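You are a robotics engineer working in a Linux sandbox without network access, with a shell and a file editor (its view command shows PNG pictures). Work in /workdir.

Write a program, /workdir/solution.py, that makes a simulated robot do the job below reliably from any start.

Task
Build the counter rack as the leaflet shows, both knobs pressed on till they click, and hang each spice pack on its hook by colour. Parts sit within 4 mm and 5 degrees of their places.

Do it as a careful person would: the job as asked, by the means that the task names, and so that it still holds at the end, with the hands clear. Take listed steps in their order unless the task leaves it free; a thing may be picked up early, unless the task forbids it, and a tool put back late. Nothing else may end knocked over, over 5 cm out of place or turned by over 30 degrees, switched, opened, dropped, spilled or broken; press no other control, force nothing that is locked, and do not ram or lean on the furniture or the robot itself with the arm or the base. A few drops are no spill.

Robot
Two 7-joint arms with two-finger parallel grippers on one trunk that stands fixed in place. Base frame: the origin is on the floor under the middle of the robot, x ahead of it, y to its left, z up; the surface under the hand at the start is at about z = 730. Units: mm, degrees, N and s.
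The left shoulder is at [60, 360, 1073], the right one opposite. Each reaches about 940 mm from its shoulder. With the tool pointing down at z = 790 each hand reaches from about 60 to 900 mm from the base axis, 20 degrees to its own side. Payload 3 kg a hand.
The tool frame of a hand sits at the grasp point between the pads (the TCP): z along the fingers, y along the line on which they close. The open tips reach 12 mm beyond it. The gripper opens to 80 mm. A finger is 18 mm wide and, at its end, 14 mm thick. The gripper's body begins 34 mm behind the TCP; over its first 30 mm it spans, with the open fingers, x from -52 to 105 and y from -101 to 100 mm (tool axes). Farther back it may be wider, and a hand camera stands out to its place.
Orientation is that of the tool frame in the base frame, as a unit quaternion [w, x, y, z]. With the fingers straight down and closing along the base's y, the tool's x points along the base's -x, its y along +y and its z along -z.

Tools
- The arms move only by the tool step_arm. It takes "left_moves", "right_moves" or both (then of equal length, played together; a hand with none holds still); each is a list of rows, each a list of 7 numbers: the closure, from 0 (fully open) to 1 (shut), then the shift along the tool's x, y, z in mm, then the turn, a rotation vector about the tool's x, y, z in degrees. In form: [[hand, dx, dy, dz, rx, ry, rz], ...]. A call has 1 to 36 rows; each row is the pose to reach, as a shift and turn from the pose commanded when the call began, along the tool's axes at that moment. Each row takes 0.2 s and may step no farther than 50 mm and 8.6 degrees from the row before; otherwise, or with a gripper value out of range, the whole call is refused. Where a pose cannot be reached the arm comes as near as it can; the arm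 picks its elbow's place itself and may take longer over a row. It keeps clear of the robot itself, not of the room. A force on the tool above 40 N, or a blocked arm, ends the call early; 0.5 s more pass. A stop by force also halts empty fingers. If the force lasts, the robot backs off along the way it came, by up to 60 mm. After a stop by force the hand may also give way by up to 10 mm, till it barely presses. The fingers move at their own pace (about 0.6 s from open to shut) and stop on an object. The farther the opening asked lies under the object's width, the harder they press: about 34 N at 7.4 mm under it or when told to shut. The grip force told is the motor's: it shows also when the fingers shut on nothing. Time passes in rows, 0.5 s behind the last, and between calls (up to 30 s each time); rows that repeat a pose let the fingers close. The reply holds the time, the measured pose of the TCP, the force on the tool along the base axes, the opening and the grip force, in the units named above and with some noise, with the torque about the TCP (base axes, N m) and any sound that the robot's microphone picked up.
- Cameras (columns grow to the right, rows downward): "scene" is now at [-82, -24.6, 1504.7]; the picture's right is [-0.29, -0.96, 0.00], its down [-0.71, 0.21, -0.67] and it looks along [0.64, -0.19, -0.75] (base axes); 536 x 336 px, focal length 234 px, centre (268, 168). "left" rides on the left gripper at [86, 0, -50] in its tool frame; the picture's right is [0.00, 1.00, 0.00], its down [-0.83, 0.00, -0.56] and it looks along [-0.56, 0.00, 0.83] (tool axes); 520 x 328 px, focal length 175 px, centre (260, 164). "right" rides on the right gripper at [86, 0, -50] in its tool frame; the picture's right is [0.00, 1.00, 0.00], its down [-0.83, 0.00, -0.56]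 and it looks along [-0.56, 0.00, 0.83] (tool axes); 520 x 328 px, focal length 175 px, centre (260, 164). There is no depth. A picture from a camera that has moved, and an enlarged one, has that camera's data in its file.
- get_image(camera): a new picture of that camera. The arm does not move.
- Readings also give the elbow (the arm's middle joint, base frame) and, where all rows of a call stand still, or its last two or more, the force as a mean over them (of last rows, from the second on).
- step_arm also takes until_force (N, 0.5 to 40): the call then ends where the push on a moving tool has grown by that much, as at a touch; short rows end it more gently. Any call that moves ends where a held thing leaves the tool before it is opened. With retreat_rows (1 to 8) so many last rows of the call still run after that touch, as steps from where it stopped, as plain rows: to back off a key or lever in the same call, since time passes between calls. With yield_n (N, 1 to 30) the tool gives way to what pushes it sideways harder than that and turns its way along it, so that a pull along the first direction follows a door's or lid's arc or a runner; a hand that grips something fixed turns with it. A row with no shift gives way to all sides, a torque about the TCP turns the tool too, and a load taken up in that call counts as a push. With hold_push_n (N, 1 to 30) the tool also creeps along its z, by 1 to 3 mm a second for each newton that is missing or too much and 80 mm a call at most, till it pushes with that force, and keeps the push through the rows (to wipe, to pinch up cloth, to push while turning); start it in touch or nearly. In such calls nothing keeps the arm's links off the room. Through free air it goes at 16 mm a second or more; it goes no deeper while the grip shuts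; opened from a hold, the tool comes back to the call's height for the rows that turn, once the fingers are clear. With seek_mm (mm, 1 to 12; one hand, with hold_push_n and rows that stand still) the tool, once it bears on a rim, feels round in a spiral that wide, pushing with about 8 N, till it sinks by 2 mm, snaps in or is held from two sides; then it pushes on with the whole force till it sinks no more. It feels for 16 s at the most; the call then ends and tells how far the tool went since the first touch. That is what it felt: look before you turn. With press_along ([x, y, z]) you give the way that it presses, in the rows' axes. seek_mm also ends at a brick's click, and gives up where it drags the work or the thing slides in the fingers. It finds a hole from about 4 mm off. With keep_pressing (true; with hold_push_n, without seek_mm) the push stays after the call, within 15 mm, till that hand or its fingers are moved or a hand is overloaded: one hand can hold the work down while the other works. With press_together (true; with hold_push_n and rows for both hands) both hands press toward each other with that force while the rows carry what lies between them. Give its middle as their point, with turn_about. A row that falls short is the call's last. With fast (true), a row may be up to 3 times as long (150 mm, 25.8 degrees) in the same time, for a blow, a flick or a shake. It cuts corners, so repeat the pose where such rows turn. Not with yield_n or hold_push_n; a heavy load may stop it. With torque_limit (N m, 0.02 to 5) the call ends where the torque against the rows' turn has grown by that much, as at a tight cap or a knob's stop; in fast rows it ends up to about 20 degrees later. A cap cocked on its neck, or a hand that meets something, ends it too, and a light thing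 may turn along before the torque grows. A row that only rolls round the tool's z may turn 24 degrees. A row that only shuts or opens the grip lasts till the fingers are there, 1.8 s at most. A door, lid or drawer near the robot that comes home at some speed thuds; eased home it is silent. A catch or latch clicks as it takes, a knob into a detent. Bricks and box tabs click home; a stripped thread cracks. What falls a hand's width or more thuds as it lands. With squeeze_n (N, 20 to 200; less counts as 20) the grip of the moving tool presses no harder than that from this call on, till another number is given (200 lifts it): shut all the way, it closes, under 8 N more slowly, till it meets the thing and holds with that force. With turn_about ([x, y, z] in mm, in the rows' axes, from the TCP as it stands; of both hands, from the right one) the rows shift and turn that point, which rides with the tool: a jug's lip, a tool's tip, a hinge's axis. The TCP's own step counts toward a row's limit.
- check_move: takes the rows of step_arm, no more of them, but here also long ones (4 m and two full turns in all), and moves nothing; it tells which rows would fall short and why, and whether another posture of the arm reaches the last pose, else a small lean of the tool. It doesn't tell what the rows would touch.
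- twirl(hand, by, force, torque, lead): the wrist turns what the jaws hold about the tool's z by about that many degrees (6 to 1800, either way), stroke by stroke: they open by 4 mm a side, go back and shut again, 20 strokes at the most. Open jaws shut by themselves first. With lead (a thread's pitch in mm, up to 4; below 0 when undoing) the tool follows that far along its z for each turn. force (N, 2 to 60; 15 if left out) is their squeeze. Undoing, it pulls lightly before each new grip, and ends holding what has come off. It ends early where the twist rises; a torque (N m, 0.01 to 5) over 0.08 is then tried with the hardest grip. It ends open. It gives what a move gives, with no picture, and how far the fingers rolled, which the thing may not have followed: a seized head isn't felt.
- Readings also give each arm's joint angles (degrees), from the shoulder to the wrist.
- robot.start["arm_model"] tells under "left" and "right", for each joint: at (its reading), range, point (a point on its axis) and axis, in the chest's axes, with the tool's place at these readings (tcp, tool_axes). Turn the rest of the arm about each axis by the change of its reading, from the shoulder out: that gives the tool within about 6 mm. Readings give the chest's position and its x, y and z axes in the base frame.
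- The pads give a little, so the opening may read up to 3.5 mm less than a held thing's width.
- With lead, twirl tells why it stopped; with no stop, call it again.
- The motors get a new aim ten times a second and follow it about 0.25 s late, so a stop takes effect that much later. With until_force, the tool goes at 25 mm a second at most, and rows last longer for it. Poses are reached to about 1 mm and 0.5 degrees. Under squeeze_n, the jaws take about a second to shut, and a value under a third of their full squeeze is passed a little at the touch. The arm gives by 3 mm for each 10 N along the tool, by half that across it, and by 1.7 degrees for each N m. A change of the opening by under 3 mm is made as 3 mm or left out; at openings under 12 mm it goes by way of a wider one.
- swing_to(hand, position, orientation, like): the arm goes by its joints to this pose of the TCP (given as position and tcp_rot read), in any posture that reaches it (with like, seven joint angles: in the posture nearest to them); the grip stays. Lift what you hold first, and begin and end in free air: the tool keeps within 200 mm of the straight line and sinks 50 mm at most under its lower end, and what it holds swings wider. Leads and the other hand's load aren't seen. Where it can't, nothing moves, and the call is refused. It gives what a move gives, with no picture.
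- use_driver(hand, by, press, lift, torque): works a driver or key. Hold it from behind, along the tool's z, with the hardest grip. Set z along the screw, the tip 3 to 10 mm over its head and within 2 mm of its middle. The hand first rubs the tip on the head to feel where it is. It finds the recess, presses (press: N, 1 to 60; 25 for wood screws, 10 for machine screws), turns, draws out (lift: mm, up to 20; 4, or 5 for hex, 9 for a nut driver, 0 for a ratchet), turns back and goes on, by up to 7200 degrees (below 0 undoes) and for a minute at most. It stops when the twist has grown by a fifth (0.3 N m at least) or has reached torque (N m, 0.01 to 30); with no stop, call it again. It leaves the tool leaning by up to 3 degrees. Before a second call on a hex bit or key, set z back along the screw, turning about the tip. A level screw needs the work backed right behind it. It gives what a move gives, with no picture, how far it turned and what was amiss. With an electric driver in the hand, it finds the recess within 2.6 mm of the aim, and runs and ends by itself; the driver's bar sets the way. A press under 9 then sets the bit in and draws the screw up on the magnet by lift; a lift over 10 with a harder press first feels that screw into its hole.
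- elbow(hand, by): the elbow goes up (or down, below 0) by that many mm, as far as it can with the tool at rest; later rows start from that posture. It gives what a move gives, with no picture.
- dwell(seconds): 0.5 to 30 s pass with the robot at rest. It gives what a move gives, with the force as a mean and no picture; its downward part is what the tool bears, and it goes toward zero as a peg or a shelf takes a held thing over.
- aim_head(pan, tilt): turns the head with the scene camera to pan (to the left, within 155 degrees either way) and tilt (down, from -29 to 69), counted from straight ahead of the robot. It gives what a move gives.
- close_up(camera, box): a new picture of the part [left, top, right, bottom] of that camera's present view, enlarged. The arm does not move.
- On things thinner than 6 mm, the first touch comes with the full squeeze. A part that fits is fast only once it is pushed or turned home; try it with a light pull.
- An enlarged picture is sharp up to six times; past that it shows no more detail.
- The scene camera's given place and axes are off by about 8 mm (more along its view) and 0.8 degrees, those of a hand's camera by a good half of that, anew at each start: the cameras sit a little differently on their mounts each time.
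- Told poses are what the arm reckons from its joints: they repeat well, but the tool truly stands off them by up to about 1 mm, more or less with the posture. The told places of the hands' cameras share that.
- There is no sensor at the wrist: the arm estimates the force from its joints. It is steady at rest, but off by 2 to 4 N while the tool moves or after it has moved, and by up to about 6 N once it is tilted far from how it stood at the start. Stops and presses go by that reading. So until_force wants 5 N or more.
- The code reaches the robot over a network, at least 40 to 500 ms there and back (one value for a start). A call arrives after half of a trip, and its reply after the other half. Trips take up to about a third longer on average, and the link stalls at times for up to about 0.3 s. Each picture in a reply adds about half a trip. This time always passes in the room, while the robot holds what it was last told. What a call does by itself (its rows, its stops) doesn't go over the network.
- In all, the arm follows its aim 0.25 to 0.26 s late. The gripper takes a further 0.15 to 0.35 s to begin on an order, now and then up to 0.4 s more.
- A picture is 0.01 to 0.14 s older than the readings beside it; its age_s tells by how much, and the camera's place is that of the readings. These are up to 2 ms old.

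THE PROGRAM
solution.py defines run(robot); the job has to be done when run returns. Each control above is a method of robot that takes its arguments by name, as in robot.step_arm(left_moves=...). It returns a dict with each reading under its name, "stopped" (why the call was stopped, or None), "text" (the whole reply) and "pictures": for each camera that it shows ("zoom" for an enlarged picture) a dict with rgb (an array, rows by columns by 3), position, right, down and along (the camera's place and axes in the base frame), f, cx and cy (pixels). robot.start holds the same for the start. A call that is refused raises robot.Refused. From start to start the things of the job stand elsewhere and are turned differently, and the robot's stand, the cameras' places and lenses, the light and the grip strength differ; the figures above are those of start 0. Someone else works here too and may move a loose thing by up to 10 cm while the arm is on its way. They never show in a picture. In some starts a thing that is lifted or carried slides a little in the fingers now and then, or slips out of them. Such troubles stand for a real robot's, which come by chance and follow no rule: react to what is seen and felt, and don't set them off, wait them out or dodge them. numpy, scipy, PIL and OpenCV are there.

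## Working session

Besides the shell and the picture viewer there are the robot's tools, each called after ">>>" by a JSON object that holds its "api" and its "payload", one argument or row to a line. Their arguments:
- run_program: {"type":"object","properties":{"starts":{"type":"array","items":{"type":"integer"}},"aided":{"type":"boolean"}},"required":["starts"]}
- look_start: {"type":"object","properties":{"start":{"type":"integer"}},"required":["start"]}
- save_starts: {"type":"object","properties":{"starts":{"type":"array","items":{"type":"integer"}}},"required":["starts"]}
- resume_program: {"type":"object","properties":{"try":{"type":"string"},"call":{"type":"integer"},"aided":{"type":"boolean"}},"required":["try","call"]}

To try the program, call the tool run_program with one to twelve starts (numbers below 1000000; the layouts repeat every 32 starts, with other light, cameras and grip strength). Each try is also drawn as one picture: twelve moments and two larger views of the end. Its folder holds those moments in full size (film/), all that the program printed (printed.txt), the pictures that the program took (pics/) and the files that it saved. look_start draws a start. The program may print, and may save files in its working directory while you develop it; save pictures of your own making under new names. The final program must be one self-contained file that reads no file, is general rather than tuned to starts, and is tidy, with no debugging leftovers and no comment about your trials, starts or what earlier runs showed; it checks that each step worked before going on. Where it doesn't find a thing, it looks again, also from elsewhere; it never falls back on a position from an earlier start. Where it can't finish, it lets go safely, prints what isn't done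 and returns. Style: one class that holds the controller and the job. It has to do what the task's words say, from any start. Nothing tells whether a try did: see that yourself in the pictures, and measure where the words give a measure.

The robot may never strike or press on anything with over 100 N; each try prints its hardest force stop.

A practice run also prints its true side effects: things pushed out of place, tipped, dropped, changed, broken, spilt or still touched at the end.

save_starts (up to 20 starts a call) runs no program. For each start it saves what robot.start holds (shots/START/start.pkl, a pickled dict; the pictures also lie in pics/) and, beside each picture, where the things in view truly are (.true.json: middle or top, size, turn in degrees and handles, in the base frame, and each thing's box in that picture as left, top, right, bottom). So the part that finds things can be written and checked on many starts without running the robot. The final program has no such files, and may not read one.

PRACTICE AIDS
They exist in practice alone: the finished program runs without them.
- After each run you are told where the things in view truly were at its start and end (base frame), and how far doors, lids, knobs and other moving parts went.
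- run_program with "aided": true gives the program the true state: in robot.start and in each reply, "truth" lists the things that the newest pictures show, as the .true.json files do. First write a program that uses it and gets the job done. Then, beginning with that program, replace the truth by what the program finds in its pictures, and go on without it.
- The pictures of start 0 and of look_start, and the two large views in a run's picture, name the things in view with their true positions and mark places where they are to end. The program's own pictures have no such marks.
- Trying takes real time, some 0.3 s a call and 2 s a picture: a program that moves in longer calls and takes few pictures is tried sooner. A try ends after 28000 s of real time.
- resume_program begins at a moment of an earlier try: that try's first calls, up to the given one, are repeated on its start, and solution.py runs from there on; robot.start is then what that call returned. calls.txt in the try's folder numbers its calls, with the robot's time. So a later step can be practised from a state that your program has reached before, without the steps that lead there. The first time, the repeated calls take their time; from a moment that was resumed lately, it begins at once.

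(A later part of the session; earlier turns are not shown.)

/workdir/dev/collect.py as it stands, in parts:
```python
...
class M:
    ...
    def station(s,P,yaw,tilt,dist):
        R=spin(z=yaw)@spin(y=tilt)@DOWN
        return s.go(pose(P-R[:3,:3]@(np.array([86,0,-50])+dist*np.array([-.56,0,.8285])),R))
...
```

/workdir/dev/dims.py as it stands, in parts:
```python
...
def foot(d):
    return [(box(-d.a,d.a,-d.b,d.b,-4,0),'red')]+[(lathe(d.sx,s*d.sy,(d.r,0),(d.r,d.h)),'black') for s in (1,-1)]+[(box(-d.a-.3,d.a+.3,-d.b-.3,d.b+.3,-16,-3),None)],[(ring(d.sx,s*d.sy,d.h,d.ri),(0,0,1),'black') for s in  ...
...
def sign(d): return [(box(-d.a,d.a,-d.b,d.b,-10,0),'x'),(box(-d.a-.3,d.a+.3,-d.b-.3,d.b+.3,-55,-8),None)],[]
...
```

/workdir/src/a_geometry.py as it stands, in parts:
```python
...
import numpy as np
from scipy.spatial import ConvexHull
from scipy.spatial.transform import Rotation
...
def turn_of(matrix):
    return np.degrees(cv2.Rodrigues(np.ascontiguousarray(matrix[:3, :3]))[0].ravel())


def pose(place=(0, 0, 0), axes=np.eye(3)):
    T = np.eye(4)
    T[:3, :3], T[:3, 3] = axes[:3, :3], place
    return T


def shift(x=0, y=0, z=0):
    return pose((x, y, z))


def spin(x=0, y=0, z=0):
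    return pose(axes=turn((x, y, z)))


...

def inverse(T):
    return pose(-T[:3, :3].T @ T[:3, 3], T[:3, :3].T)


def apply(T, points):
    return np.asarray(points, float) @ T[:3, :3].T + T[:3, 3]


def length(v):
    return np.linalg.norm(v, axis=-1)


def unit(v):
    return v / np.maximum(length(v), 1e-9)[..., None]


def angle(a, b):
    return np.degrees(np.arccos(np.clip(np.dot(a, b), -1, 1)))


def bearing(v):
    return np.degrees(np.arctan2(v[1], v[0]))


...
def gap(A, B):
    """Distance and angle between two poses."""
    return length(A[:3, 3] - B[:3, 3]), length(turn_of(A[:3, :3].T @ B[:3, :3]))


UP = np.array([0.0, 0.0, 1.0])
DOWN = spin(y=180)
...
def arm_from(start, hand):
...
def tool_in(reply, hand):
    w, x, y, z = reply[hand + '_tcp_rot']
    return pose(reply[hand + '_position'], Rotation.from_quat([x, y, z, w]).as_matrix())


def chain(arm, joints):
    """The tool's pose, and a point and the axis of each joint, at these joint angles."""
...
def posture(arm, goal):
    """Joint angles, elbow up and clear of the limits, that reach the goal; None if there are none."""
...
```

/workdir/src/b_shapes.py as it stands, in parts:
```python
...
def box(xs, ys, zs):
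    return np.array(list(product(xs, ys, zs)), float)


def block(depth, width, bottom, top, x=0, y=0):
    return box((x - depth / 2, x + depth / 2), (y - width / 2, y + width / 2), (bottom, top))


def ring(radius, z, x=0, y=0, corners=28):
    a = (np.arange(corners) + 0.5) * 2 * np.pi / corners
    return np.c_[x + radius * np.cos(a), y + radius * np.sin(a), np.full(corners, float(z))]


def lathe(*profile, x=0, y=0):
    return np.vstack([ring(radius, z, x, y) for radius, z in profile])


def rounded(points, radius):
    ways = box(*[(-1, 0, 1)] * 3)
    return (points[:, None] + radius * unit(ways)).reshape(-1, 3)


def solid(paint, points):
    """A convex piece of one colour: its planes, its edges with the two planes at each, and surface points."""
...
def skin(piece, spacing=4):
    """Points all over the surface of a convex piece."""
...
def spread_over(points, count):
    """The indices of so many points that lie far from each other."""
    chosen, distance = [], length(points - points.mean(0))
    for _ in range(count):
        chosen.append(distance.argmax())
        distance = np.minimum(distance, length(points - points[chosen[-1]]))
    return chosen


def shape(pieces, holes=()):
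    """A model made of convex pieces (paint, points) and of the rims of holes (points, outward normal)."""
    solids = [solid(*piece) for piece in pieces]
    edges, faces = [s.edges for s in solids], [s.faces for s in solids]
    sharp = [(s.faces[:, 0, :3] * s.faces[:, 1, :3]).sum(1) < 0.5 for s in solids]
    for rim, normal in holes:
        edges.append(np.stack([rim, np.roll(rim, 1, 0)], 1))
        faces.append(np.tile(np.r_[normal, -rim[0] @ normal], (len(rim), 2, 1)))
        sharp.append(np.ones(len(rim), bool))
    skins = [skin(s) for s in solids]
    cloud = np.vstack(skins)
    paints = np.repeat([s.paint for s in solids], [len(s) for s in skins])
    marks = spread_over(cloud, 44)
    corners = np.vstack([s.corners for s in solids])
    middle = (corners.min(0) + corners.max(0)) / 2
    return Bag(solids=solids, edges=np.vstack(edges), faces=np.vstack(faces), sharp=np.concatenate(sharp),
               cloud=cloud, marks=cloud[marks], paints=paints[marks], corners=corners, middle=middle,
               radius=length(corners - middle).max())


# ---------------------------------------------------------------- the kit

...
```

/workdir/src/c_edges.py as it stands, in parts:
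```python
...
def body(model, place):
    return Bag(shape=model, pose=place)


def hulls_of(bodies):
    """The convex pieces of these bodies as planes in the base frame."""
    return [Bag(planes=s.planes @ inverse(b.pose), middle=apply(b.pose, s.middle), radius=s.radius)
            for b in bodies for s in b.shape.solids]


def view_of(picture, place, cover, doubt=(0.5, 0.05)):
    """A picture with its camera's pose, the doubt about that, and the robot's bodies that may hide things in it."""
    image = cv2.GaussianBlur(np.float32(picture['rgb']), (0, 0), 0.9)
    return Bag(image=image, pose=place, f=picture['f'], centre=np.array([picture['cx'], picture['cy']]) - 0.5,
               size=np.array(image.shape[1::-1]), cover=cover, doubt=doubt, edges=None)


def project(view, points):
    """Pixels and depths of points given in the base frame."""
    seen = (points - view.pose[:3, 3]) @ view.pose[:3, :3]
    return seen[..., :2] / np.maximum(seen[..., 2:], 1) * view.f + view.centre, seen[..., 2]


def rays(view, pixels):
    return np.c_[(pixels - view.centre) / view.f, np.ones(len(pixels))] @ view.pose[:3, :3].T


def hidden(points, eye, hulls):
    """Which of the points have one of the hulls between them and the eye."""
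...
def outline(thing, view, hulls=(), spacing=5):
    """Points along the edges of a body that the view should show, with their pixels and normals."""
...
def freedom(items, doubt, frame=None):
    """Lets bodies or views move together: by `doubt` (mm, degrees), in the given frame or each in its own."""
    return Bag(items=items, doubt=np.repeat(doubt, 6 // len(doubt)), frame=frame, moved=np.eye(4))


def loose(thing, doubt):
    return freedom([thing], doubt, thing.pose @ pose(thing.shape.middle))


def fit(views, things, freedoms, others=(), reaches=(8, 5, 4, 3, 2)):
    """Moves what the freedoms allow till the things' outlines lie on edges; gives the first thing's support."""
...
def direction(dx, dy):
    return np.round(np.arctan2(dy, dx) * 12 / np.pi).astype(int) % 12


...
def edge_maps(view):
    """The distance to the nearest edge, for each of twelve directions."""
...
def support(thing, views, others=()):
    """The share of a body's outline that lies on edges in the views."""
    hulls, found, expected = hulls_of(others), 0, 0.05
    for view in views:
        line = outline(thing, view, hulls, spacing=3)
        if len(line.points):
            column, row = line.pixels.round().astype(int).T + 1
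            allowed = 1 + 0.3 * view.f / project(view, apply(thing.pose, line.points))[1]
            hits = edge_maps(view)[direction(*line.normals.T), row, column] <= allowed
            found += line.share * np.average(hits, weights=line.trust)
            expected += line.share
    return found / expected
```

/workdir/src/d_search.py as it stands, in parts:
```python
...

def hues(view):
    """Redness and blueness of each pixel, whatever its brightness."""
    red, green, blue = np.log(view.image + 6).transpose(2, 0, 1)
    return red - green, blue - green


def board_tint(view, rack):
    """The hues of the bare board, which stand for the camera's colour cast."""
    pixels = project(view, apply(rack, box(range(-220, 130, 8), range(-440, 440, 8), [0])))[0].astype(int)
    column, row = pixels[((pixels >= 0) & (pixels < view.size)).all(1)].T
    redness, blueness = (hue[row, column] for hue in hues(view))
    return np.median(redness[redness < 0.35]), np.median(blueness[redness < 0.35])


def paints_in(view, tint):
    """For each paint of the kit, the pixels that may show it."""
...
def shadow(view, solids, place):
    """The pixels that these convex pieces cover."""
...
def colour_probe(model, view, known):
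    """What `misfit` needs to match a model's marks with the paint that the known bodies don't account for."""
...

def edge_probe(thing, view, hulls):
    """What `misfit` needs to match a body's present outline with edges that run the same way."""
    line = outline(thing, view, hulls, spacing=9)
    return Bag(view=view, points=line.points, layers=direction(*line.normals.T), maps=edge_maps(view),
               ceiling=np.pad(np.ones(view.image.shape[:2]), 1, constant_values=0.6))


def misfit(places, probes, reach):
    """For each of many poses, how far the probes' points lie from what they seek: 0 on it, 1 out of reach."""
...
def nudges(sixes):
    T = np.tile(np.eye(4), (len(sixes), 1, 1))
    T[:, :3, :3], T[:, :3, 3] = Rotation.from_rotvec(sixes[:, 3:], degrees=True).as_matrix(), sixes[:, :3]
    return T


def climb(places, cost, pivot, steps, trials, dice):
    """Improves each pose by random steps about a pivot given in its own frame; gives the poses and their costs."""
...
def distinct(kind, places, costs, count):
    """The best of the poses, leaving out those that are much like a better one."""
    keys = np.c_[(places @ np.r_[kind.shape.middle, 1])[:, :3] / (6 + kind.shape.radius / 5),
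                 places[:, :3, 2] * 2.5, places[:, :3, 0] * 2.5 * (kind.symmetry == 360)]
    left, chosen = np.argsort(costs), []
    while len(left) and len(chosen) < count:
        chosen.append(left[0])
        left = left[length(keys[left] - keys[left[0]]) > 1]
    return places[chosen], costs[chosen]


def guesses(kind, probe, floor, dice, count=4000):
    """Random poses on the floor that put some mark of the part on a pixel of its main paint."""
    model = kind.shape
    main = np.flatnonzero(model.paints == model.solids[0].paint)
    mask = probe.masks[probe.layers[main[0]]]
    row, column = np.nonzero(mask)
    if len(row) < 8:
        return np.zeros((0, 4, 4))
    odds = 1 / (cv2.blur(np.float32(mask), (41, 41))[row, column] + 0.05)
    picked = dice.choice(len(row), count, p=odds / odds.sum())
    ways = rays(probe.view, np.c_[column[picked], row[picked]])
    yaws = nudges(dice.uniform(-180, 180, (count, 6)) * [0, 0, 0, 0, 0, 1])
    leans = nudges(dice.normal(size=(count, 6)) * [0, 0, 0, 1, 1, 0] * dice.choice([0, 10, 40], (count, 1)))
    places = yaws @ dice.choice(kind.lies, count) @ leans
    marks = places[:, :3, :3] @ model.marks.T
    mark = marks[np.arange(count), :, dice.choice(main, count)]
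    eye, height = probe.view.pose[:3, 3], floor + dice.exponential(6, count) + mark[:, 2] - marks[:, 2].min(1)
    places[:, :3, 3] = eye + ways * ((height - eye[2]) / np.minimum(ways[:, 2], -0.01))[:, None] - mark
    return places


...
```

View /tmp/a.png

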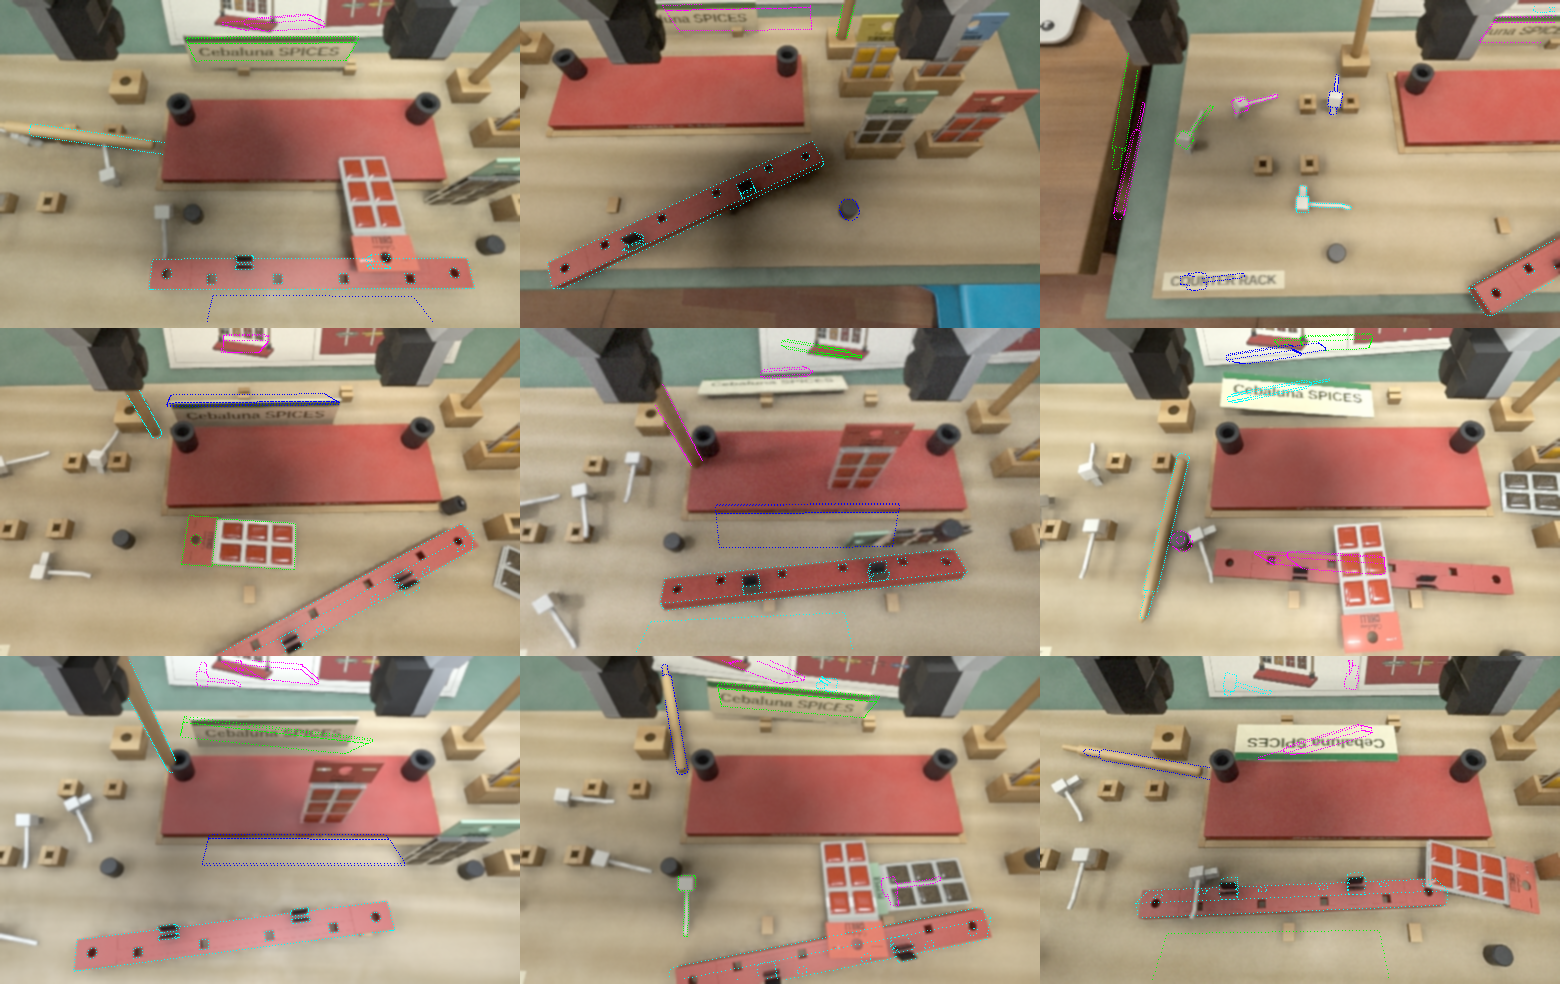

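```bash
cd /workdir && python - <<'E'
s=open('src/b_shapes.py').read()
s=s.replace('''    marks = spread_over(cloud, 44)
''','''    main = np.count_nonzero(paints == paints[0])
    marks = spread_over(cloud[:main], 30)
    if main < len(cloud):
        marks += [main + k for k in spread_over(cloud[main:], 14)]
''')
s=s.replace('''    """A model made of convex pieces (paint, points) and of the rims of holes (points, outward normal)."""''','''    """A model of convex pieces (paint, points), the most telling paint first, and of holes (rim, outward normal)."""''')
s=s.replace('''        chosen.append(distance.argmax())
        distance = np.minimum(distance, length(points - points[chosen[-1]]))''','''        chosen.append(distance.argmax())
        distance = length(points[:, None] - points[chosen]).min(1)''')
i=s.index('# ---------------------------------------------------------------- the kit')
kit=s[i:]; s=s[:i]
open('src/b_shapes.py','w').write(s)
s=open('src/d_search.py').read()
i=s.index('def guesses(')
s=s[:i]+'''def guesses(kind, probe, zone, dice, count=4000):
    """Random poses on the floor of the zone that put some mark of the part on a pixel of its main paint."""
    model, eye = kind.shape, probe.view.pose[:3, 3]
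    mask = probe.masks[probe.layers[0]]
    row, column = np.nonzero(mask)
    ways = unit(rays(probe.view, np.c_[column, row]))
    odds = length(np.cross(ways, zone.middle - eye)) < zone.radius + model.radius
    if odds.sum() < 8:
        return np.zeros((0, 4, 4))
    odds = odds / (cv2.blur(np.float32(mask), (41, 41))[row, column] + 0.1)
    ways = dice.choice(ways, count, p=odds / odds.sum())
    yaws = nudges(dice.uniform(-180, 180, (count, 6)) * [0, 0, 0, 0, 0, 1])
    leans = nudges(dice.normal(size=(count, 6)) * [0, 0, 0, 1, 1, 0] * dice.choice([0, 0, 10, 40], (count, 1)))
    places = yaws @ dice.choice(kind.lies, count) @ leans
    marks = places[:, :3, :3] @ model.marks.T
    mark = marks[np.arange(count), :, dice.integers(30, size=count)]
    height = zone.floor + dice.exponential(5, count) + mark[:, 2] - marks[:, 2].min(1)
    places[:, :3, 3] = eye + ways * ((height - eye[2]) / np.minimum(ways[:, 2], -0.01))[:, None] - mark
    return places


def spill(thing, probe):
    """How much of a body's main paint goes on beyond its outline, as it does round a false find."""
    pieces = [piece for piece in thing.shape.solids if piece.paint == thing.shape.paints[0]]
    halo = cv2.dilate(np.uint8(shadow(probe.view, pieces, thing.pose)), np.ones((11, 11))) > 0
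    halo &= ~shadow(probe.view, thing.shape.solids, thing.pose)
    return probe.masks[probe.layers[0]][halo].sum() / (halo.sum() + 1)


def search(kind, views, known, zone, dice, hints=()):
    """The body of this kind that best explains what the views show in the zone, with its `score`."""
    model = kind.shape
    probes = [colour_probe(model, view, known) for view in views]

    def cost(places, reach=3):
        lowest = (places[:, 2, :3] @ model.marks.T).min(1) + places[:, 2, 3] - zone.floor
        away = length((places @ np.r_[model.middle, 1])[:, :2] - zone.middle[:2]) > zone.radius
        return misfit(places, probes, reach) + away + (-lowest).clip(0) ** 2 / 2500 + (lowest - 18).clip(0, 40) / 500

    def rated(place):
        thing = body(model, place)
        thing.score = fit(views, [thing], [loose(thing, (3, 6))], known, reaches=(6, 4, 3, 2))
        thing.score -= cost(thing.pose[None])[0] + 0.6 * np.mean([spill(thing, probe) for probe in probes])
        return thing

    def best_of(places):
        found.extend(rated(place) for place in places if cost(place[None], 5)[0] < 0.47)
        return max(found, key=lambda thing: thing.score)

    found = [Bag(score=-1)]
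    if best_of(hints).score > SURE:
        return best_of([])
    places, far = np.concatenate([guesses(kind, probe, zone, dice) for probe in probes]), 6 + model.radius / 5
    if not len(places):
        return best_of([])
    costs, arms = cost(places, far), np.sqrt(model.cloud.var(0).sum() - model.cloud.var(0))
    for reach, count in ((far, 100), (far / 2, 50), (3, 25), (1.5, 15)):
        steps = reach / 2 * np.r_[1, 1, 1, 57 / np.maximum(arms, 2 * reach)]
        places, costs = climb(distinct(kind, places, costs, count), lambda tried: cost(tried, reach),
                              pose(model.marks[:30].mean(0)), steps, 2000 // count, dice)
    best = best_of(distinct(kind, places, costs, 5))
    return best_of([best.pose @ twin for twin in kind.twins] if best.score > 0 else [])


def align(things, frame, doubt, views, others, dice):
    """Moves bodies together, within about three times `doubt` in the frame, to where most edges match them."""
    hulls = hulls_of([*others, *things])
    probes = [edge_probe(thing, frame, view, hulls) for thing, view in product(things, views)]
    probes = [probe for probe in probes if len(probe.points)]
    if not probes:
        return
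    doubt = np.repeat(doubt, 6 // len(doubt))

    def cost(places):
        moves = inverse(frame) @ places
        sixes = np.c_[moves[:, :3, 3], 57 * moves[:, [2, 0, 1], [1, 2, 0]]]
        return misfit(places, probes, reach) + 0.012 * length(sixes / doubt)

    places, reach = frame @ nudges(dice.normal(size=(2000, 6)) * doubt * np.linspace(0, 2, 2000)[:, None]), 3
    costs = cost(places)
    for reach, count in ((3, 40), (2, 15), (1.2, 5)):
        places, costs = climb(places[np.argsort(costs)[:count]], cost, np.eye(4), doubt * reach / 12, 400 // count, dice)
    for thing in things:
        thing.pose = places[costs.argmin()] @ np.linalg.solve(frame, thing.pose)


'''
s=s.replace("    return places[chosen], costs[chosen]\n","    return places[chosen]\n")
s=s.replace('''def edge_probe(thing, view, hulls):
    """What `misfit` needs to match a body's present outline with edges that run the same way."""
    line = outline(thing, view, hulls, spacing=9)
    return Bag(view=view, points=line.points, layers=direction(*line.normals.T), maps=edge_maps(view),
               ceiling=np.pad(np.ones(view.image.shape[:2]), 1, constant_values=0.6))
''','''def edge_probe(thing, frame, view, hulls):
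    """What `misfit` needs to match a body's present outline, fixed in the frame, with edges that run its way."""
    line = outline(thing, view, hulls, spacing=9)
    return Bag(view=view, points=apply(inverse(frame) @ thing.pose, line.points), layers=direction(*line.normals.T),
               maps=edge_maps(view), ceiling=np.pad(np.ones(view.image.shape[:2]), 1, constant_values=0.5))
''')
s=s.replace('''
def hues(view):''','''
LIKELY, SURE = 0.3, 0.72


def hues(view):''',1)
open('src/d_search.py','w').write(s)
s=open('src/c_edges.py').read()
s=s.replace("hulls_of(others), 0, 0.05","hulls_of(others), 0, 0.03 * len(views)")
open('src/c_edges.py','w').write(s)
s=open('src/a_geometry.py').read()
s=s.replace("import ConvexHull","import ConvexHull, cKDTree")
s=s.replace('''def inverse(T):''','''def about(point, rotation):
    return pose(point) @ rotation @ pose(np.negative(point))


def inverse(T):''')
open('src/a_geometry.py','w').write(s)
E
cat > src/e_kit.py <<'E'
# ---------------------------------------------------------------- the kit

SIDES = (1, -1)
HOOK_HOLES = (96, 32, -32, -96)
PACK_COLOURS = ('green', 'yellow', 'red', 'blue')
POST_HOLDERS = [(72.5, 215 * s) for s in SIDES]
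PACK_HOLDERS = list(product((-87.5, 2.5), (-240, -328)))
HOOK_HOLDERS = [(7.5, 225), (7.5, 280), (-77.5, 280), (-77.5, 335)]
SIGN_HOLDER = 107.5

BOARD = shape([('wood', block(118, 333, 0, 3))]
              + [('wood', block(36, 36, 0, 26, x, y)) for x, y in POST_HOLDERS]
              + [('wood', block(24, 62, 0, 36, x, y)) for x, y in PACK_HOLDERS]
              + [('wood', block(21, 21, 0, 16, x, y)) for x, y in HOOK_HOLDERS]
              + [('wood', block(24, 8, 0, 8, -153, 65 * s)) for s in SIDES]
              + [('wood', block(10, 14, 0, 12, SIGN_HOLDER, 70 * s)) for s in SIDES])

LEAFLET_SPACE = skin(solid('white', box([140], (-260, 240), [0])[[0, 1, 0, 1, 0, 1]]
                           + np.repeat([(0, 0, 0), (165, 0, 262), (175, 0, 262)], 2, axis=0)), spacing=10)

ACROSS_X, ACROSS_Y, ACROSS_Z = spin(z=90), np.eye(4), spin(x=90)


def grips(points, closing, width, backs, cost=0, firm=True):
    """Tool poses in a part's frame, all round the closing line, with the TCP by `backs` short of the points."""
    return [Bag(tool=pose(point, closing) @ spin(y=pitch) @ spin(z=flip) @ shift(z=-back),
                width=width, cost=cost + 2 * (back - backs[0]), firm=firm)
            for point, pitch, flip, back in product(points, range(0, 360, 15), (0, 180), backs)]


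def rolls(point, axis, step):
    return [about(point, spin(**{axis: a})) for a in range(0, 360, step)]


def kind_of(model, symmetry=360, lies=(), twins=(), holders=(), holds=(), way_in=(), play=1.0, push=8):
    """A kind of part.

    symmetry: the turn about its z that leaves it the same; lies: how it may rest other than upright;
    twins: moves after which its colours look much the same; way_in: its offsets from its place, from
    just clear of the rack on; play: how well it has to be aimed; push: the force that seats it.
    """
    return Bag(shape=model, symmetry=symmetry, lies=np.array([np.eye(4), np.eye(4), *lies]), twins=twins[1:],
               holders=holders, grips=holds, way_in=np.array(way_in, float), play=play, push=push)


FOOT = kind_of(shape([('red', block(105, 320, 0, 16))]
                     + [('black', lathe((14, 16), (14, 46), x=27.5, y=140 * s)) for s in SIDES]),
               twins=rolls((0, 0, 0), 'z', 180))

POST = kind_of(shape([('wood', lathe((7, 0), (7, 160))), ('wood', lathe((4, 160), (4, 183), (1.4, 187)))]),
               symmetry=1, lies=[spin(y=90), spin(y=85), spin(y=95)], twins=rolls((0, 0, 93), 'y', 180),
               holders=POST_HOLDERS, way_in=[(0, 0, 47), (0, 0, 0)], push=10,
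               holds=grips([(0, 0, 157)], ACROSS_Y, 14, [0])
               + grips([(0, 0, 145), (0, 0, 115), (0, 0, 85)], ACROSS_Y, 14, [4, 7, 10, 13], cost=8))

RAIL = kind_of(shape([('red', block(28, 312, -16, 0))]
                     + [('black', np.array([(9 + leaf * x, 64 * s + y, z) for y in (-8, 8)
                                            for x, z in ((1.7, 0), (5, 0), (1.7, 10), (6.3, 18.3))]))
                        for s, leaf in product(SIDES, SIDES)],
                     [(ring(4.65, z, 0, 140 * s), way * UP) for s in SIDES for z, way in ((0, 1), (-16, -1))]
                     + [(ring(6.22, 0, -5, y, corners=4), UP) for y in HOOK_HOLES]),
               lies=[spin(y=a) for a in (0, 25, -25, 90, -90, 180)],
               twins=[spin(z=a) @ roll for a in (0, 180) for roll in rolls((0, 0, -8), 'y', 30)],
               way_in=[(0, 0, 33), (0, 0, 0)], push=10,
               holds=grips([(0, 0, -8)], ACROSS_X, 28, [5.5, 8])
               + grips([(0, 30, -8), (0, -30, -8)], ACROSS_X, 28, [5.5, 8], cost=25)
               + grips([(0, 100, -8), (0, -100, -8)], ACROSS_X, 28, [5.5], cost=60, firm=False)
               + grips([(0, 0, -8)], ACROSS_Z, 16, [4, 10], cost=30))

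KNOB = kind_of(shape([('black', lathe((10, 0), (10, 17.8), (8.8, 19)))], [(ring(4.4, 0), -UP)]),
               symmetry=1, lies=[spin(y=90), spin(y=180)], way_in=[(0, 0, 14), (0, 0, 0)], push=26,
               twins=rolls((0, 0, 9.5), 'y', 90) + rolls((0, 0, 9.5), 'x', 90)[1::2],
               holds=grips([(0, 0, 9.5)], ACROSS_Y, 20, [5.5, 8]))

HOOK = kind_of(shape([('white', rounded(block(11.6, 13.6, 1.2, 13.8), 1.2)),
                      ('white', rounded(block(6.4, 6.4, -13.2, 2), 0.8)),
                      ('white', rounded(box((-45.5, -4), (-1, 1), (6.2, 8.2)), 1)),
                      ('white', rounded(np.r_[block(0, 2, 6.2, 8.2, -45), block(0, 2, 8.7, 10.7, -54.3)], 1))]),
               lies=[spin(y=-22), spin(y=-22), spin(x=90), spin(x=-90), spin(x=180), spin(y=90)],
               twins=rolls((0, 0, 7), 'x', 45), way_in=[(0, 0, 17), (0, 0, 0)], play=0.35, push=6,
               holds=grips([(0, 0, 7.5)], ACROSS_Y, 16, [7, 10])
               + grips([(-24, 0, 9)], ACROSS_X, 62, [6, 9, 11.5], cost=30, firm=False)
               + grips([(-22, 0, 7), (-36, 0, 7)], ACROSS_Y, 4, [3, 6], cost=50, firm=False)
               + grips([(-22, 0, 7), (-36, 0, 7)], ACROSS_Z, 4, [3, 6], cost=50, firm=False))

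PACKS = [kind_of(shape([(colour, block(2.4, 56, 91, 125)), ('film', np.r_[block(5.2, 52, 0, 91), block(10, 42, 5, 86)])],
                       [(ring(5.9, 1.2 * s, 112.5)[:, ::-1], np.array([s, 0, 0])) for s in SIDES]),
                 symmetry=180, lies=[spin(y=90), spin(y=90), spin(y=45), spin(x=90)], holders=PACK_HOLDERS,
                 way_in=[(-34, 0, 6.4), (-26, 0, 6.2), (-17, 0, 3.9), (0, 0, 3), (0, 0, 0.6)], push=0,
                 holds=grips([(0, 19, 122.5), (0, -19, 122.5)], ACROSS_X, 2.4, [0])
                 + grips([(0, 0, 75), (0, 0, 45)], ACROSS_Y, 52, [8, 12, 15], cost=40))
         for colour in PACK_COLOURS]

SIGN = kind_of(shape([('green', block(2, 200, 45, 55)), ('cream', block(2, 200, 0, 45))]),
               symmetry=180, lies=[spin(y=45), spin(y=90)], twins=rolls((0, 0, 50), 'y', 15),
               holders=[(SIGN_HOLDER, 0)], way_in=[(0, 0, 24), (0, 0, 0)], push=10,
               holds=grips([(0, 0, 49)], ACROSS_X, 2, [0, 5])
               + grips([(0, y, 49) for y in (-85, -35, 35, 85)], ACROSS_X, 2, [0, 5], cost=25))


def leaflet(foot):
    """The places in the leaflet's order. Each has its `seat` on the first of its `bases`, by which it is aimed at."""
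    def place(name, kind, seat, *bases):
        return Bag(name=name, kind=kind, seat=pose(seat), bases=bases, in_rack=bases[0].in_rack @ pose(seat), part=None)

    ground = Bag(part=foot, in_rack=np.eye(4))
    ends = ('left', 'right')
    posts = [place(f'{end} post', POST, (27.5, 140 * s, 4), ground) for end, s in zip(ends, SIDES)]
    rail = place('rail', RAIL, (27.5, 0, 180), ground, *posts)
    knobs = [place(f'{end} knob', KNOB, (0, 0, 177), post, rail) for end, post in zip(ends, posts)]
    hooks = [place(f'hook {k + 1}', HOOK, (-5, y, 0), rail) for k, y in enumerate(HOOK_HOLES)]
    packs = [place(f'{colour} pack', kind, (-28, 0, -109.2), hook, rail)
             for colour, kind, hook in zip(PACK_COLOURS, PACKS, hooks)]
    return [*posts, rail, *knobs, *hooks, *packs, place('sign', SIGN, (9, 0, 0), rail)]


E
cat > src/f_plan.py <<'E'
# ---------------------------------------------------------------- room for the hand

def hand_boxes(opening):
    """The lower and upper corners of boxes round the hand, in the tool's frame: fingers, palm, the rest."""
    fingers = [[(-x, s * (opening / 2 + inner), top), (x, s * (opening / 2 + outer), tip)] for s in SIDES
               for x, inner, outer, top, tip in ((9, 0, 15, -7, 12), (10, 5, 21, -16, -7), (11, 10, 27, -36, -16))]
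    palm = [[(-19, -101, -64), (19, 101, -34)], [(-32, -104, -104), (32, 104, -64)]]
    plug = [[(-53, -20, -90), (-25, 20, -42)]]
    camera = [[(70, -22, -85), (106, 22, -47)], [(20, -10, -100), (80, 10, -60)]]
    wrist = [[(-55, -55, -190), (55, 55, -100)], [(-90, -90, -330), (90, 90, -190)]]
    return np.sort(np.array(fingers + palm + plug + camera + wrist, float), axis=1)


def room(tool, opening, points, floor):
    """How far the hand stays from the points and from the floor, counted up to 25 mm."""
    low, high = hand_boxes(opening).transpose(1, 0, 2)
    local = apply(inverse(tool), points[points @ tool[:3, 2] < tool[:3, 3] @ tool[:3, 2] + 37])
    local = np.float32(local[np.maximum(np.abs(local[:, 0]), np.abs(local[:, 1])) < 130].T.copy())
    beside = np.maximum(np.float32(low)[..., None] - local, local - np.float32(high)[..., None]).max(1)
    above = tool[2, 3] + np.minimum(low * tool[2, :3], high * tool[2, :3]).sum(1) - floor
    gaps = np.minimum(beside.min(1, initial=99), above)
    return min(25, gaps[:6].min(), (gaps[6:].min() - 1) * 0.6)


def tilt(tool):
    return angle(tool[:3, 2], -UP)


def lowest(model, place):
    return apply(place, model.corners)[:, 2].min()


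def nearest(kind, place, other):
    """Of the poses that the part's symmetry makes equal to `place`, the one most like the other."""
    R = place[:3, :3].T @ other[:3, :3]
    return place @ spin(z=round(bearing([R[0, 0] + R[1, 1], R[1, 0] - R[0, 1]]) / kind.symmetry) * kind.symmetry)


def equals(kind, place):
    """Poses that the part's symmetry makes equal to `place`; a round part's first has its y level."""
    if kind.symmetry == 1:
        place = place @ spin(z=bearing(place[2, :2]))
    return [place @ spin(z=a) for a in range(0, 360, max(kind.symmetry, 15))]


def standoff(kind, grip):
    """How far the open hand has to draw back to be clear of the part."""
    points = apply(inverse(grip), kind.shape.cloud)
    return 24 - points[np.abs(points[:, 0]) < 14, 2].min(initial=0)


def strain(arm, tool):
    """How awkward a pose is for an arm; infinite where it is out of reach."""
    joints = posture(arm, tool)
    if joints is None:
        return np.inf
    margins = np.minimum(joints - arm.low, arm.high - joints)
    return (12 - margins).clip(0).sum() * 2 + max(0, 60 - joints[3]) + 0.04 * np.ptp([margins[6], 166])


def access(arm, kind, tool, grip, space, gaps):
    """The cost of coming to and leaving this tool pose with open fingers, and the best opening for it."""
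    best = np.inf, None
    for k, gap_ in enumerate(gaps):
        opening = np.clip(grip.width + 2 * gap_, 13, 80)
        clear = room(tool, opening, space.points, space.floor)
        if clear > 0.3 and 40 / (1 + clear) + 5 * k < best[0]:
            best = 40 / (1 + clear) + 5 * k, opening
    if best[1] is None or room(tool, grip.width, space.points, space.floor) < 0:
        return np.inf, None
    back = tool @ shift(z=-standoff(kind, grip.tool))
    way = [tool @ shift(z=-12)] + [shift(z=rise) @ back for rise in (0, 35, 70, 110, 150)]
    clear = min(room(step, best[1], space.points, -np.inf) for step in [tool, *way])
    if clear < 0.3:
        return np.inf, None
    return best[0] + 80 / (1 + clear) + max(strain(arm, tool), strain(arm, way[3])), best[1]


def picks(kind, place):
    """The grips that come at a part from above. A tool rolled nearer to level rights the part as it closes."""
    options, fitting = [], {}
    for equal, (k, grip) in product(equals(kind, place), enumerate(kind.grips)):
        tool = equal @ grip.tool
        roll = 90 - angle(tool[:3, 1], UP)
        if tool[2, 2] > -0.55 or abs(roll) > 46:
            continue
        if k not in fitting:
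            fitting[k] = room(grip.tool, grip.width + 4, kind.shape.cloud, -np.inf) > 1
        for eased in np.unique(np.minimum([0, 12, 24], abs(roll)) // 4 * 4) if fitting[k] else ():
            level = tool @ about((0, 0, 6), spin(x=np.sign(roll) * eased))
            options.append(Bag(tool=level, grip=grip, cost=grip.cost + 1.2 * eased + tilt(level) ** 2 / 70))
    return options


def rests(kind, grip, floor):
    """Leans of the tool at which to set a held part down, the more upright and the less dropped the cheaper."""
    options = []
    for pitch, roll in product((-45, -38, -30, -15, 0, 15, 30, 38, 45, 52), (-40, -20, -10, 0, 10, 20, 40)):
        tool = DOWN @ spin(x=roll) @ spin(y=pitch)
        place = tool @ inverse(grip.tool)
        touching = floor - lowest(kind.shape, place)
        low, high = hand_boxes(grip.width + 16).transpose(1, 0, 2)
        clear = floor - (np.minimum(low * tool[2, :3], high * tool[2, :3]).sum(1) - np.repeat([1, 3], [6, 7])).min()
        cost = 2 * angle(place[:3, 2], UP) + 3 * max(0, clear - touching) + tilt(tool) ** 2 / 90
        options.append((cost, shift(z=max(touching, clear)) @ tool))
    return sorted(options, key=lambda option: option[0])[:3]


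E
cat > src/g_job.py <<'E'
# ---------------------------------------------------------------- the robot at work

class RackBuilder:
    """The controller and the job. A step that goes wrong raises RuntimeError and is begun again."""

    def __init__(self, robot):
        self.robot, self.reply = robot, robot.start
        self.dice = np.random.default_rng(1)
        self.arms = {hand: arm_from(robot.start, hand) for hand in ('right', 'left')}
        self.mounts = {hand: inverse(arm.tool) @ camera_in(robot.start['pictures'][hand])
                       for hand, arm in self.arms.items()}
        self.tints = {}
        self.hand, self.opening = 'right', 80
        self.held = self.grip = None
        self.clicked = False
        self.foot = body(FOOT.shape, None)
        self.board = body(BOARD, shift(z=740))
        self.places = leaflet(self.foot)
        self.parts = [Bag(kind=place.kind, shape=place.kind.shape, pose=None, last=None) for place in self.places]

    # ------------------------------------------------------------ what is where

    def tool(self):
        return tool_in(self.reply, self.hand)

    def floor(self):
        return self.board.pose[2, 3]

    def known(self, *without):
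        """The bodies whose poses are known, but for the given ones and the one in the hand."""
        if self.foot.pose is None:
            return []
        return [thing for thing in (self.board, self.foot, *self.parts)
                if thing.pose is not None and not any(thing is other for other in (self.held, *without))]

    def space(self, *without):
        """What the hand and its load have to keep off."""
        points = np.vstack([apply(self.board.pose, LEAFLET_SPACE)]
                           + [apply(thing.pose, thing.shape.cloud) for thing in self.known(*without)])
        return Bag(points=points, tree=cKDTree(points), floor=self.floor())

    def zone(self, middle, radius):
        return Bag(middle=np.array(middle, float), radius=radius, floor=self.floor())

    def lose(self, part):
        part.last, part.pose = middle_of(part), None
        for place in self.places:
            if place.part is part:
                place.part = None

    def seat(self, place):
        base = place.bases[0].part
        return nearest(place.kind, base.pose @ place.seat, self.foot.pose)

    # ------------------------------------------------------------ moving

    def order(self, control, **arguments):
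        """Makes one call, takes its readings and notices when the held part is gone."""
        self.reply = getattr(self.robot, control)(**arguments)
        self.clicked |= any(sound in self.reply['text'].partition('heard')[2] for sound in ('snap', 'click'))
        if self.held is not None:
            self.held.pose = self.tool() @ inverse(self.grip.tool)
            if self.reply[self.hand + '_grip_width'] < 0.4 * self.grip.width or 'left' in (self.reply['stopped'] or ''):
                self.lose(self.held)
                self.held = None
                raise RuntimeError('the part slipped out of the fingers')

    def play(self, poses, **options):
        """Runs the tool through the poses; False where a force stopped it."""
        start = self.tool()
        for first in range(0, len(poses), 21):
            steps = [inverse(start) @ goal for goal in poses[first:first + 21]]
            rows = np.array([[1 - self.opening / 80, *step[:3, 3], *turn_of(step)] for step in steps])
            self.order('step_arm', **{self.hand + '_moves': rows.tolist()}, **options)
            if self.reply['stopped']:
                return False
            start = start @ steps[-1]
        return True

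    def slide(self, goal, pace=40, **options):
        return self.play(line(self.tool(), goal, pace) or [goal], **options)

    def settle(self, goal, within):
        """Goes straight to the goal and takes out what friction in the joints leaves of the way."""
        for _ in range(4):
            distance, twist = gap(self.tool(), goal)
            if distance < within and twist < 0.35:
                break
            if not self.slide(goal, 15):
                raise RuntimeError('the hand met something')

    def fingers(self, opening):
        self.opening = opening
        self.play([self.tool()])

    def travel(self, goal):
        """Goes up, across and down to the goal, no higher than the hand and its load need."""
        arm, start, space = self.arms[self.hand], self.tool(), self.space()
        joints = posture(arm, goal)
        if joints is None:
            raise RuntimeError('a pose is out of reach')
        roll = arm.side * (self.reply[self.hand + '_joint angles'][6] - joints[6])
        pace, opening = (45, self.opening) if self.held is None else (32, self.grip.width)

        def free(tool):
            if self.held is not None:
                load = apply(tool @ inverse(self.grip.tool), self.held.shape.cloud[::3])
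                if load[:, 2].min() < space.floor + 12 or space.tree.query(load, distance_upper_bound=18)[0].min() < 18:
                    return False
            return room(tool, opening, space.points, space.floor) > 11

        for height in np.arange(min(start[2, 3], goal[2, 3]), space.floor + 450, 20):
            up, over = (shift(z=max(0, height - end[2, 3])) @ end for end in (start, goal))
            if all(free(tool) for tool in [up, over, *arc(arm, up, over, roll, 20)]):
                break
        if not self.play(line(start, up, pace / 2) + arc(arm, up, over, roll, pace) + line(over, goal, 25)):
            raise RuntimeError('the hand met something')
        sag = chain(arm, joints)[1][3, 2] - self.reply[self.hand + '_elbow'][2]
        if sag > 30:
            self.order('elbow', hand=self.hand, by=float(sag))
        if max(gap(self.tool(), goal)) > 5 and not (self.slide(goal, 15) and max(gap(self.tool(), goal)) < 5):
            raise RuntimeError('the arm fell short')

    def rise(self, height):
        self.slide(shift(z=max(0, self.floor() + height - self.tool()[2, 3])) @ self.tool(), 30)

    def park(self):
        """Takes the hand out to its own side, out of the other's way and of the head's view."""
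        arm = self.arms[self.hand]
        side = np.sign(arm.points[0, 1])
        goal = pose((290, 700 * side, self.floor() + 390), spin(z=55 * side) @ DOWN)
        self.rise(390)
        x, y, z, w = Rotation.from_matrix(goal[:3, :3]).as_quat().tolist()
        self.order('swing_to', hand=self.hand, position=goal[:3, 3].tolist(), orientation=[w, x, y, z],
                   like=posture(arm, goal).tolist())

    def use(self, hand):
        if hand != self.hand:
            self.fingers(80)
            self.park()
            self.hand = hand
        if hand not in self.tints:
            self.calibrate(hand, self.look(self.zone(middle_of(self.foot), 170), 4)[1:])

    # ------------------------------------------------------------ looking

    def shoot(self, camera, points, most=6):
        """A view from this camera, enlarged as far as still shows the points."""
        lens = self.robot.start['pictures'][camera]
        boxes = [box(*corners.T) for corners in hand_boxes(self.reply[self.hand + '_grip_width'])]
        if camera == 'scene':
            joints = [chain(arm, self.reply[hand + '_joint angles'])[1] for hand, arm in self.arms.items()]
            links = [rounded(points[ends], 85) for points in joints for ends in ([1, 3], [3, 5])]
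            links += [rounded(points[1] - [0 * UP, 330 * UP], 85) for points in joints]
            where = self.mounts[camera], [screen(boxes, self.tool()), screen(links, np.eye(4))], (1.2, 0.03)
        else:
            where = self.tool() @ self.mounts[camera], [screen(boxes[:8], self.tool())]
        whole = view_of(lens, *where)
        pixels = project(whole, points)[0].clip(0, whole.size)
        half = whole.size / 2 / np.clip((whole.size / (np.ptp(pixels, axis=0) + 1)).min(), 1, most)
        middle = np.clip((pixels.min(0) + pixels.max(0)) / 2, half, whole.size - half)
        reply = self.robot.close_up(camera=camera, box=np.r_[middle - half, middle + half].round(2).tolist())
        view = view_of(reply['pictures']['zoom'], *where)
        view.paints = paints_in(view, self.tints.get(camera, USUAL_TINT))
        return view

    def look(self, zone, count):
        """Views of a zone: one from the head, then so many from the hand, from sides as unlike as may be."""
        arm, hulls, space = self.arms[self.hand], hulls_of(self.known()), self.space()
        rim = np.vstack([ring(zone.radius, 0), ring(zone.radius * 0.7, min(zone.radius, 120))]) + zone.middle
        rim = np.vstack([rim, zone.middle - UP * min(zone.radius, zone.middle[2] - zone.floor)])
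        height = max(200, zone.floor + 340 - zone.middle[2], 1.9 * zone.radius)
        stations = [station(self.mounts[self.hand], zone.middle, yaw + self.dice.uniform(0, 30), pitch, height)
                    for yaw, pitch in product(range(0, 360, 30), (8, -6, -20))]
        stations = [Bag(tool=tool, joints=posture(arm, tool), eye=(tool @ self.mounts[self.hand])[:3, 3])
                    for tool in stations if room(tool, 80, space.points, space.floor) > 15]
        stations = [stand for stand in stations if stand.joints is not None]
        views = [self.shoot('scene', rim)]

        def merit(stand):
            way = unit(stand.eye - zone.middle)
            apart = min(angle(way, unit(view.pose[:3, 3] - zone.middle)) for view in views)
            blocked = hidden(zone.middle + zone.radius * way + ring(12, 0), stand.eye, hulls).mean()
            journey = np.abs(stand.joints - self.reply[self.hand + '_joint angles']).max()
            return min(apart, 42) - 0.3 * angle(way, UP) - 60 * blocked - 0.05 * journey

        for _ in range(min(count, len(stations))):
            stations.sort(key=merit)
            self.travel(stations.pop().tool)
            views.append(self.shoot(self.hand, rim))
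        return views

    def find_foot(self):
        """Finds the foot roughly with the head, which looks round if need be."""
        picture = self.robot.start['pictures']['scene']
        for pan in (0, -35, 35, -15, 15, None):
            self.mounts['scene'] = camera_in(picture)
            view = self.shoot('scene', box((200, 900), (-700, 700), [self.floor()]), most=1)
            for spot in red_patches(view, self.floor() + 16):
                zone = self.zone(spot, 150)
                close = self.shoot('scene', ring(260, 0) + spot)
                found = search(FOOT, [close], [], zone, self.dice)
                if found.score > 0.5 and found.pose[2, 2] > 0.95:
                    eye, way = close.pose[:3, 3], found.pose[:3, 3] - close.pose[:3, 3]
                    place = pose(eye + way * (self.floor() - eye[2]) / way[2], spin(z=bearing(found.pose[:3, 0])))
                    self.foot.pose = self.board.pose = place
                    return
            if pan is not None:
                self.order('aim_head', pan=pan, tilt=48)
                picture = self.robot.get_image(camera='scene')['pictures']['scene']
        raise RuntimeError('the foot is not to be seen')

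    def measure_foot(self):
        """Measures the foot, and with it where the hand's and the head's cameras really sit."""
        arm, spot, views = self.arms[self.hand], middle_of(self.foot), []
        rim = apply(self.foot.pose, block(190, 400, 0, 50))
        heading, side = bearing(spot - arm.points[0]), -np.sign(arm.points[0, 1])
        for yaw, pitch in ((-80, 12), (-65, -16), (0, 4), (0, 30), (70, -16), (90, 26), (160, 20), (150, 0)):
            tool = station(self.mounts[self.hand], spot, heading + side * yaw, pitch, 320 + max(0, pitch))
            if posture(arm, tool) is not None:
                self.travel(tool)
                views.append(self.shoot(self.hand, rim))
        align([self.foot], self.foot.pose, (12, 12, 4, 0.01, 0.01, 1.5), views, [], self.dice, coarse=4)
        self.calibrate(self.hand, views, freedom([self.foot], (20, 20, 20, 0.03, 0.03, 3)))
        self.board.pose = self.foot.pose
        self.park()
        self.calibrate('scene', [self.shoot('scene', apply(self.foot.pose, block(200, 700, 0, 50)))])

    def calibrate(self, camera, views, *freedoms):
        """Corrects a camera's mount so that the foot, and the board if that is known, appear where they are."""
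        before = self.mounts[camera]
        things = [self.foot] if freedoms else [self.foot, self.board]
        others = [] if freedoms else self.known(*things)
        if not freedoms:
            ghost = body(FOOT.shape, self.foot.pose)
            align([ghost], views[0].pose, (4, 4, 8, 0.7, 0.7, 0.7), views[:1], others, self.dice, coarse=4)
            self.mounts[camera] = before @ inverse(views[0].pose) @ self.foot.pose @ inverse(ghost.pose) @ views[0].pose
            for view in views:
                view.pose = view.pose @ inverse(before) @ self.mounts[camera]
        mount = freedom(views, (6, 0.6))
        if fit(views, things, [mount, *freedoms], others, reaches=(12, 12, 8, 8, 5, 4, 3, 2)) < 0.65:
            self.mounts[camera] = before
            raise RuntimeError(f'the {camera} camera does not show the foot where it should be')
        self.mounts[camera] = self.mounts[camera] @ mount.moved
        self.tints[camera] = np.median([board_tint(view, self.foot.pose) for view in views], axis=0)

    def survey(self, zone, count=2):
        """Looks a zone over: forgets the loose parts that have left their places in it and finds missing ones."""
        views = self.look(zone, count)
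        for part in self.loose_parts():
            if part.pose is not None and length((middle_of(part) - zone.middle)[:2]) < zone.radius - 30:
                ghost = body(part.shape, part.pose)
                if fit(views, [ghost], [loose(ghost, (1, 1))], self.known(part), reaches=(3, 2)) < 0.4:
                    self.lose(part)
        for enough in (0.5, LIKELY):
            for part in sorted(self.parts, key=lambda part: -len(part.shape.cloud)):
                if part.pose is None:
                    hints = [self.board.pose @ shift(*holder) for holder in part.kind.holders]
                    found = search(part.kind, views, self.known(), zone, self.dice, hints)
                    if found.score > enough:
                        part.pose = found.pose

    def loose_parts(self, kind=None):
        return [part for part in self.parts if (kind is None or part.kind is kind)
                and not any(place.part is part for place in self.places)]
E
echo
```

```text
(no output)
```

```bash
cd /workdir && cat >> src/g_job.py <<'E'

    def seek(self, kind):
        """Looks for missing parts where they were last, then all over the board, and closer if this kind is lacking."""
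        def missing():
            return [part for part in self.parts if part.pose is None]

        for part in missing():
            if part.pose is None and part.last is not None:
                self.survey(self.zone((*part.last[:2], self.floor() + 20), 130 + part.shape.radius / 2))
        for y in (-270, 0, 290):
            if missing():
                self.survey(self.zone(apply(self.board.pose, (-45, y, 20)), 230))
        for y, x in product((200, 400, 0, -200, -400), (-160, 50)):
            if all(part.pose is None for part in self.loose_parts(kind)):
                self.survey(self.zone(apply(self.board.pose, (x, y, 20)), 160), 3)

    def locate(self, part):
        """Takes a close look at a part from three sides."""
        zone = self.zone(middle_of(part), part.shape.radius + 25)
        found = search(part.kind, self.look(zone, 2), self.known(part), zone, self.dice, [part.pose])
        if found.score < 0.4:
            self.lose(part)
            raise RuntimeError('the part is not where it was seen')
        part.pose = found.pose

    def measure(self, part, place=None):
        """Fits a part, and what carries the place, as the hand and the head see them now.

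        Gives the share of the part's outline that was found, and the pose of the place's base.
        """
        bases = [base.part for base in place.bases] if place else []
        ghosts = [body(base.shape, base.pose) for base in bases]
        points = apply(part.pose, part.shape.marks)
        if place:
            mouth = apply(bases[0].pose, place.seat)
            points = np.vstack([points, mouth])
        views = [self.shoot(self.hand, rounded(points, 12), 2.6), self.shoot('scene', rounded(points, 45))]
        views[0].doubt = 0.01, 0.01
        others = self.known(part, *bases)
        if part is self.held:
            freedoms = [freedom([part], (3, 0.7, 3, 0.6, 6, 0.6), self.tool() @ shift(z=4))]
        else:
            freedoms = [loose(part, (1.5, min(2.5, 100 / part.shape.radius)))]
        if place:
            freedoms.append(freedom(ghosts, (1.3, 0.15), pose(mouth)))
            align(ghosts, pose(mouth), (1.3, 0.15), views, [*others, part], self.dice)
            if ghosts[0].shape.radius < 100:
                freedoms.append(loose(ghosts[0], (0.5, 50 / ghosts[0].shape.radius)))
        align([part], freedoms[0].frame, freedoms[0].doubt, views, others + ghosts, self.dice)
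        share = fit(views, [part, *ghosts], freedoms, others, reaches=(5, 4, 3, 2))
        return share, ghosts[0].pose if place else None

    def offset(self, place):
        """How far the place's part is from where it belongs, in shares of what is allowed."""
        part = place.part
        share, base = self.measure(part, place)
        if share < 0.45:
            return np.inf
        seat = nearest(part.kind, self.seat(place, base), part.pose)
        distance, twist = gap(seat @ pose(part.shape.middle), part.pose @ pose(part.shape.middle))
        part.pose = self.seat(place) @ inverse(self.seat(place, base)) @ part.pose
        return max(distance / 4, twist / 5)

    # ------------------------------------------------------------ planning

    def plan(self, part, place):
        """How to pick the part up so that it can go into the place, or else be laid down for a better grip."""
        kind, space, endings = part.kind, self.space(part), {}
        options = [Bag(hand=hand, tool=pick.tool, grip=pick.grip,
                       cost=pick.cost + 90 * (hand != self.main) + 0.02 * gap(pick.tool, self.tool())[1])
                   for pick in picks(kind, part.pose) for hand in self.arms]
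        pick_space = Bag(points=space.points, floor=min(space.floor, lowest(part.shape, part.pose) + 1))

        def priced(option):
            cost, option.opening = access(self.arms[option.hand], kind, option.tool, option.grip, pick_space, (9, 5, 3))
            key = option.hand, id(option.grip), target is None
            if cost < np.inf and key not in endings:
                endings[key] = self.ending(kind, option.hand, option.grip, space, target)
            option.ending = endings.get(key)
            return cost + (option.ending.cost - option.ending.least if option.ending else 0)

        for target in (place, None):
            least = {id(grip): self.endings(kind, grip, space, target, True)
                     for grip in {id(option.grip): option.grip for option in options}.values()}
            best = cheapest([Bag(**{**vars(option), 'cost': option.cost + least[id(option.grip)]}) for option in options],
                            priced, 25)
            if best.cost < 330 or target is None:
                return best
E
echo
```

```text
(no output)
```

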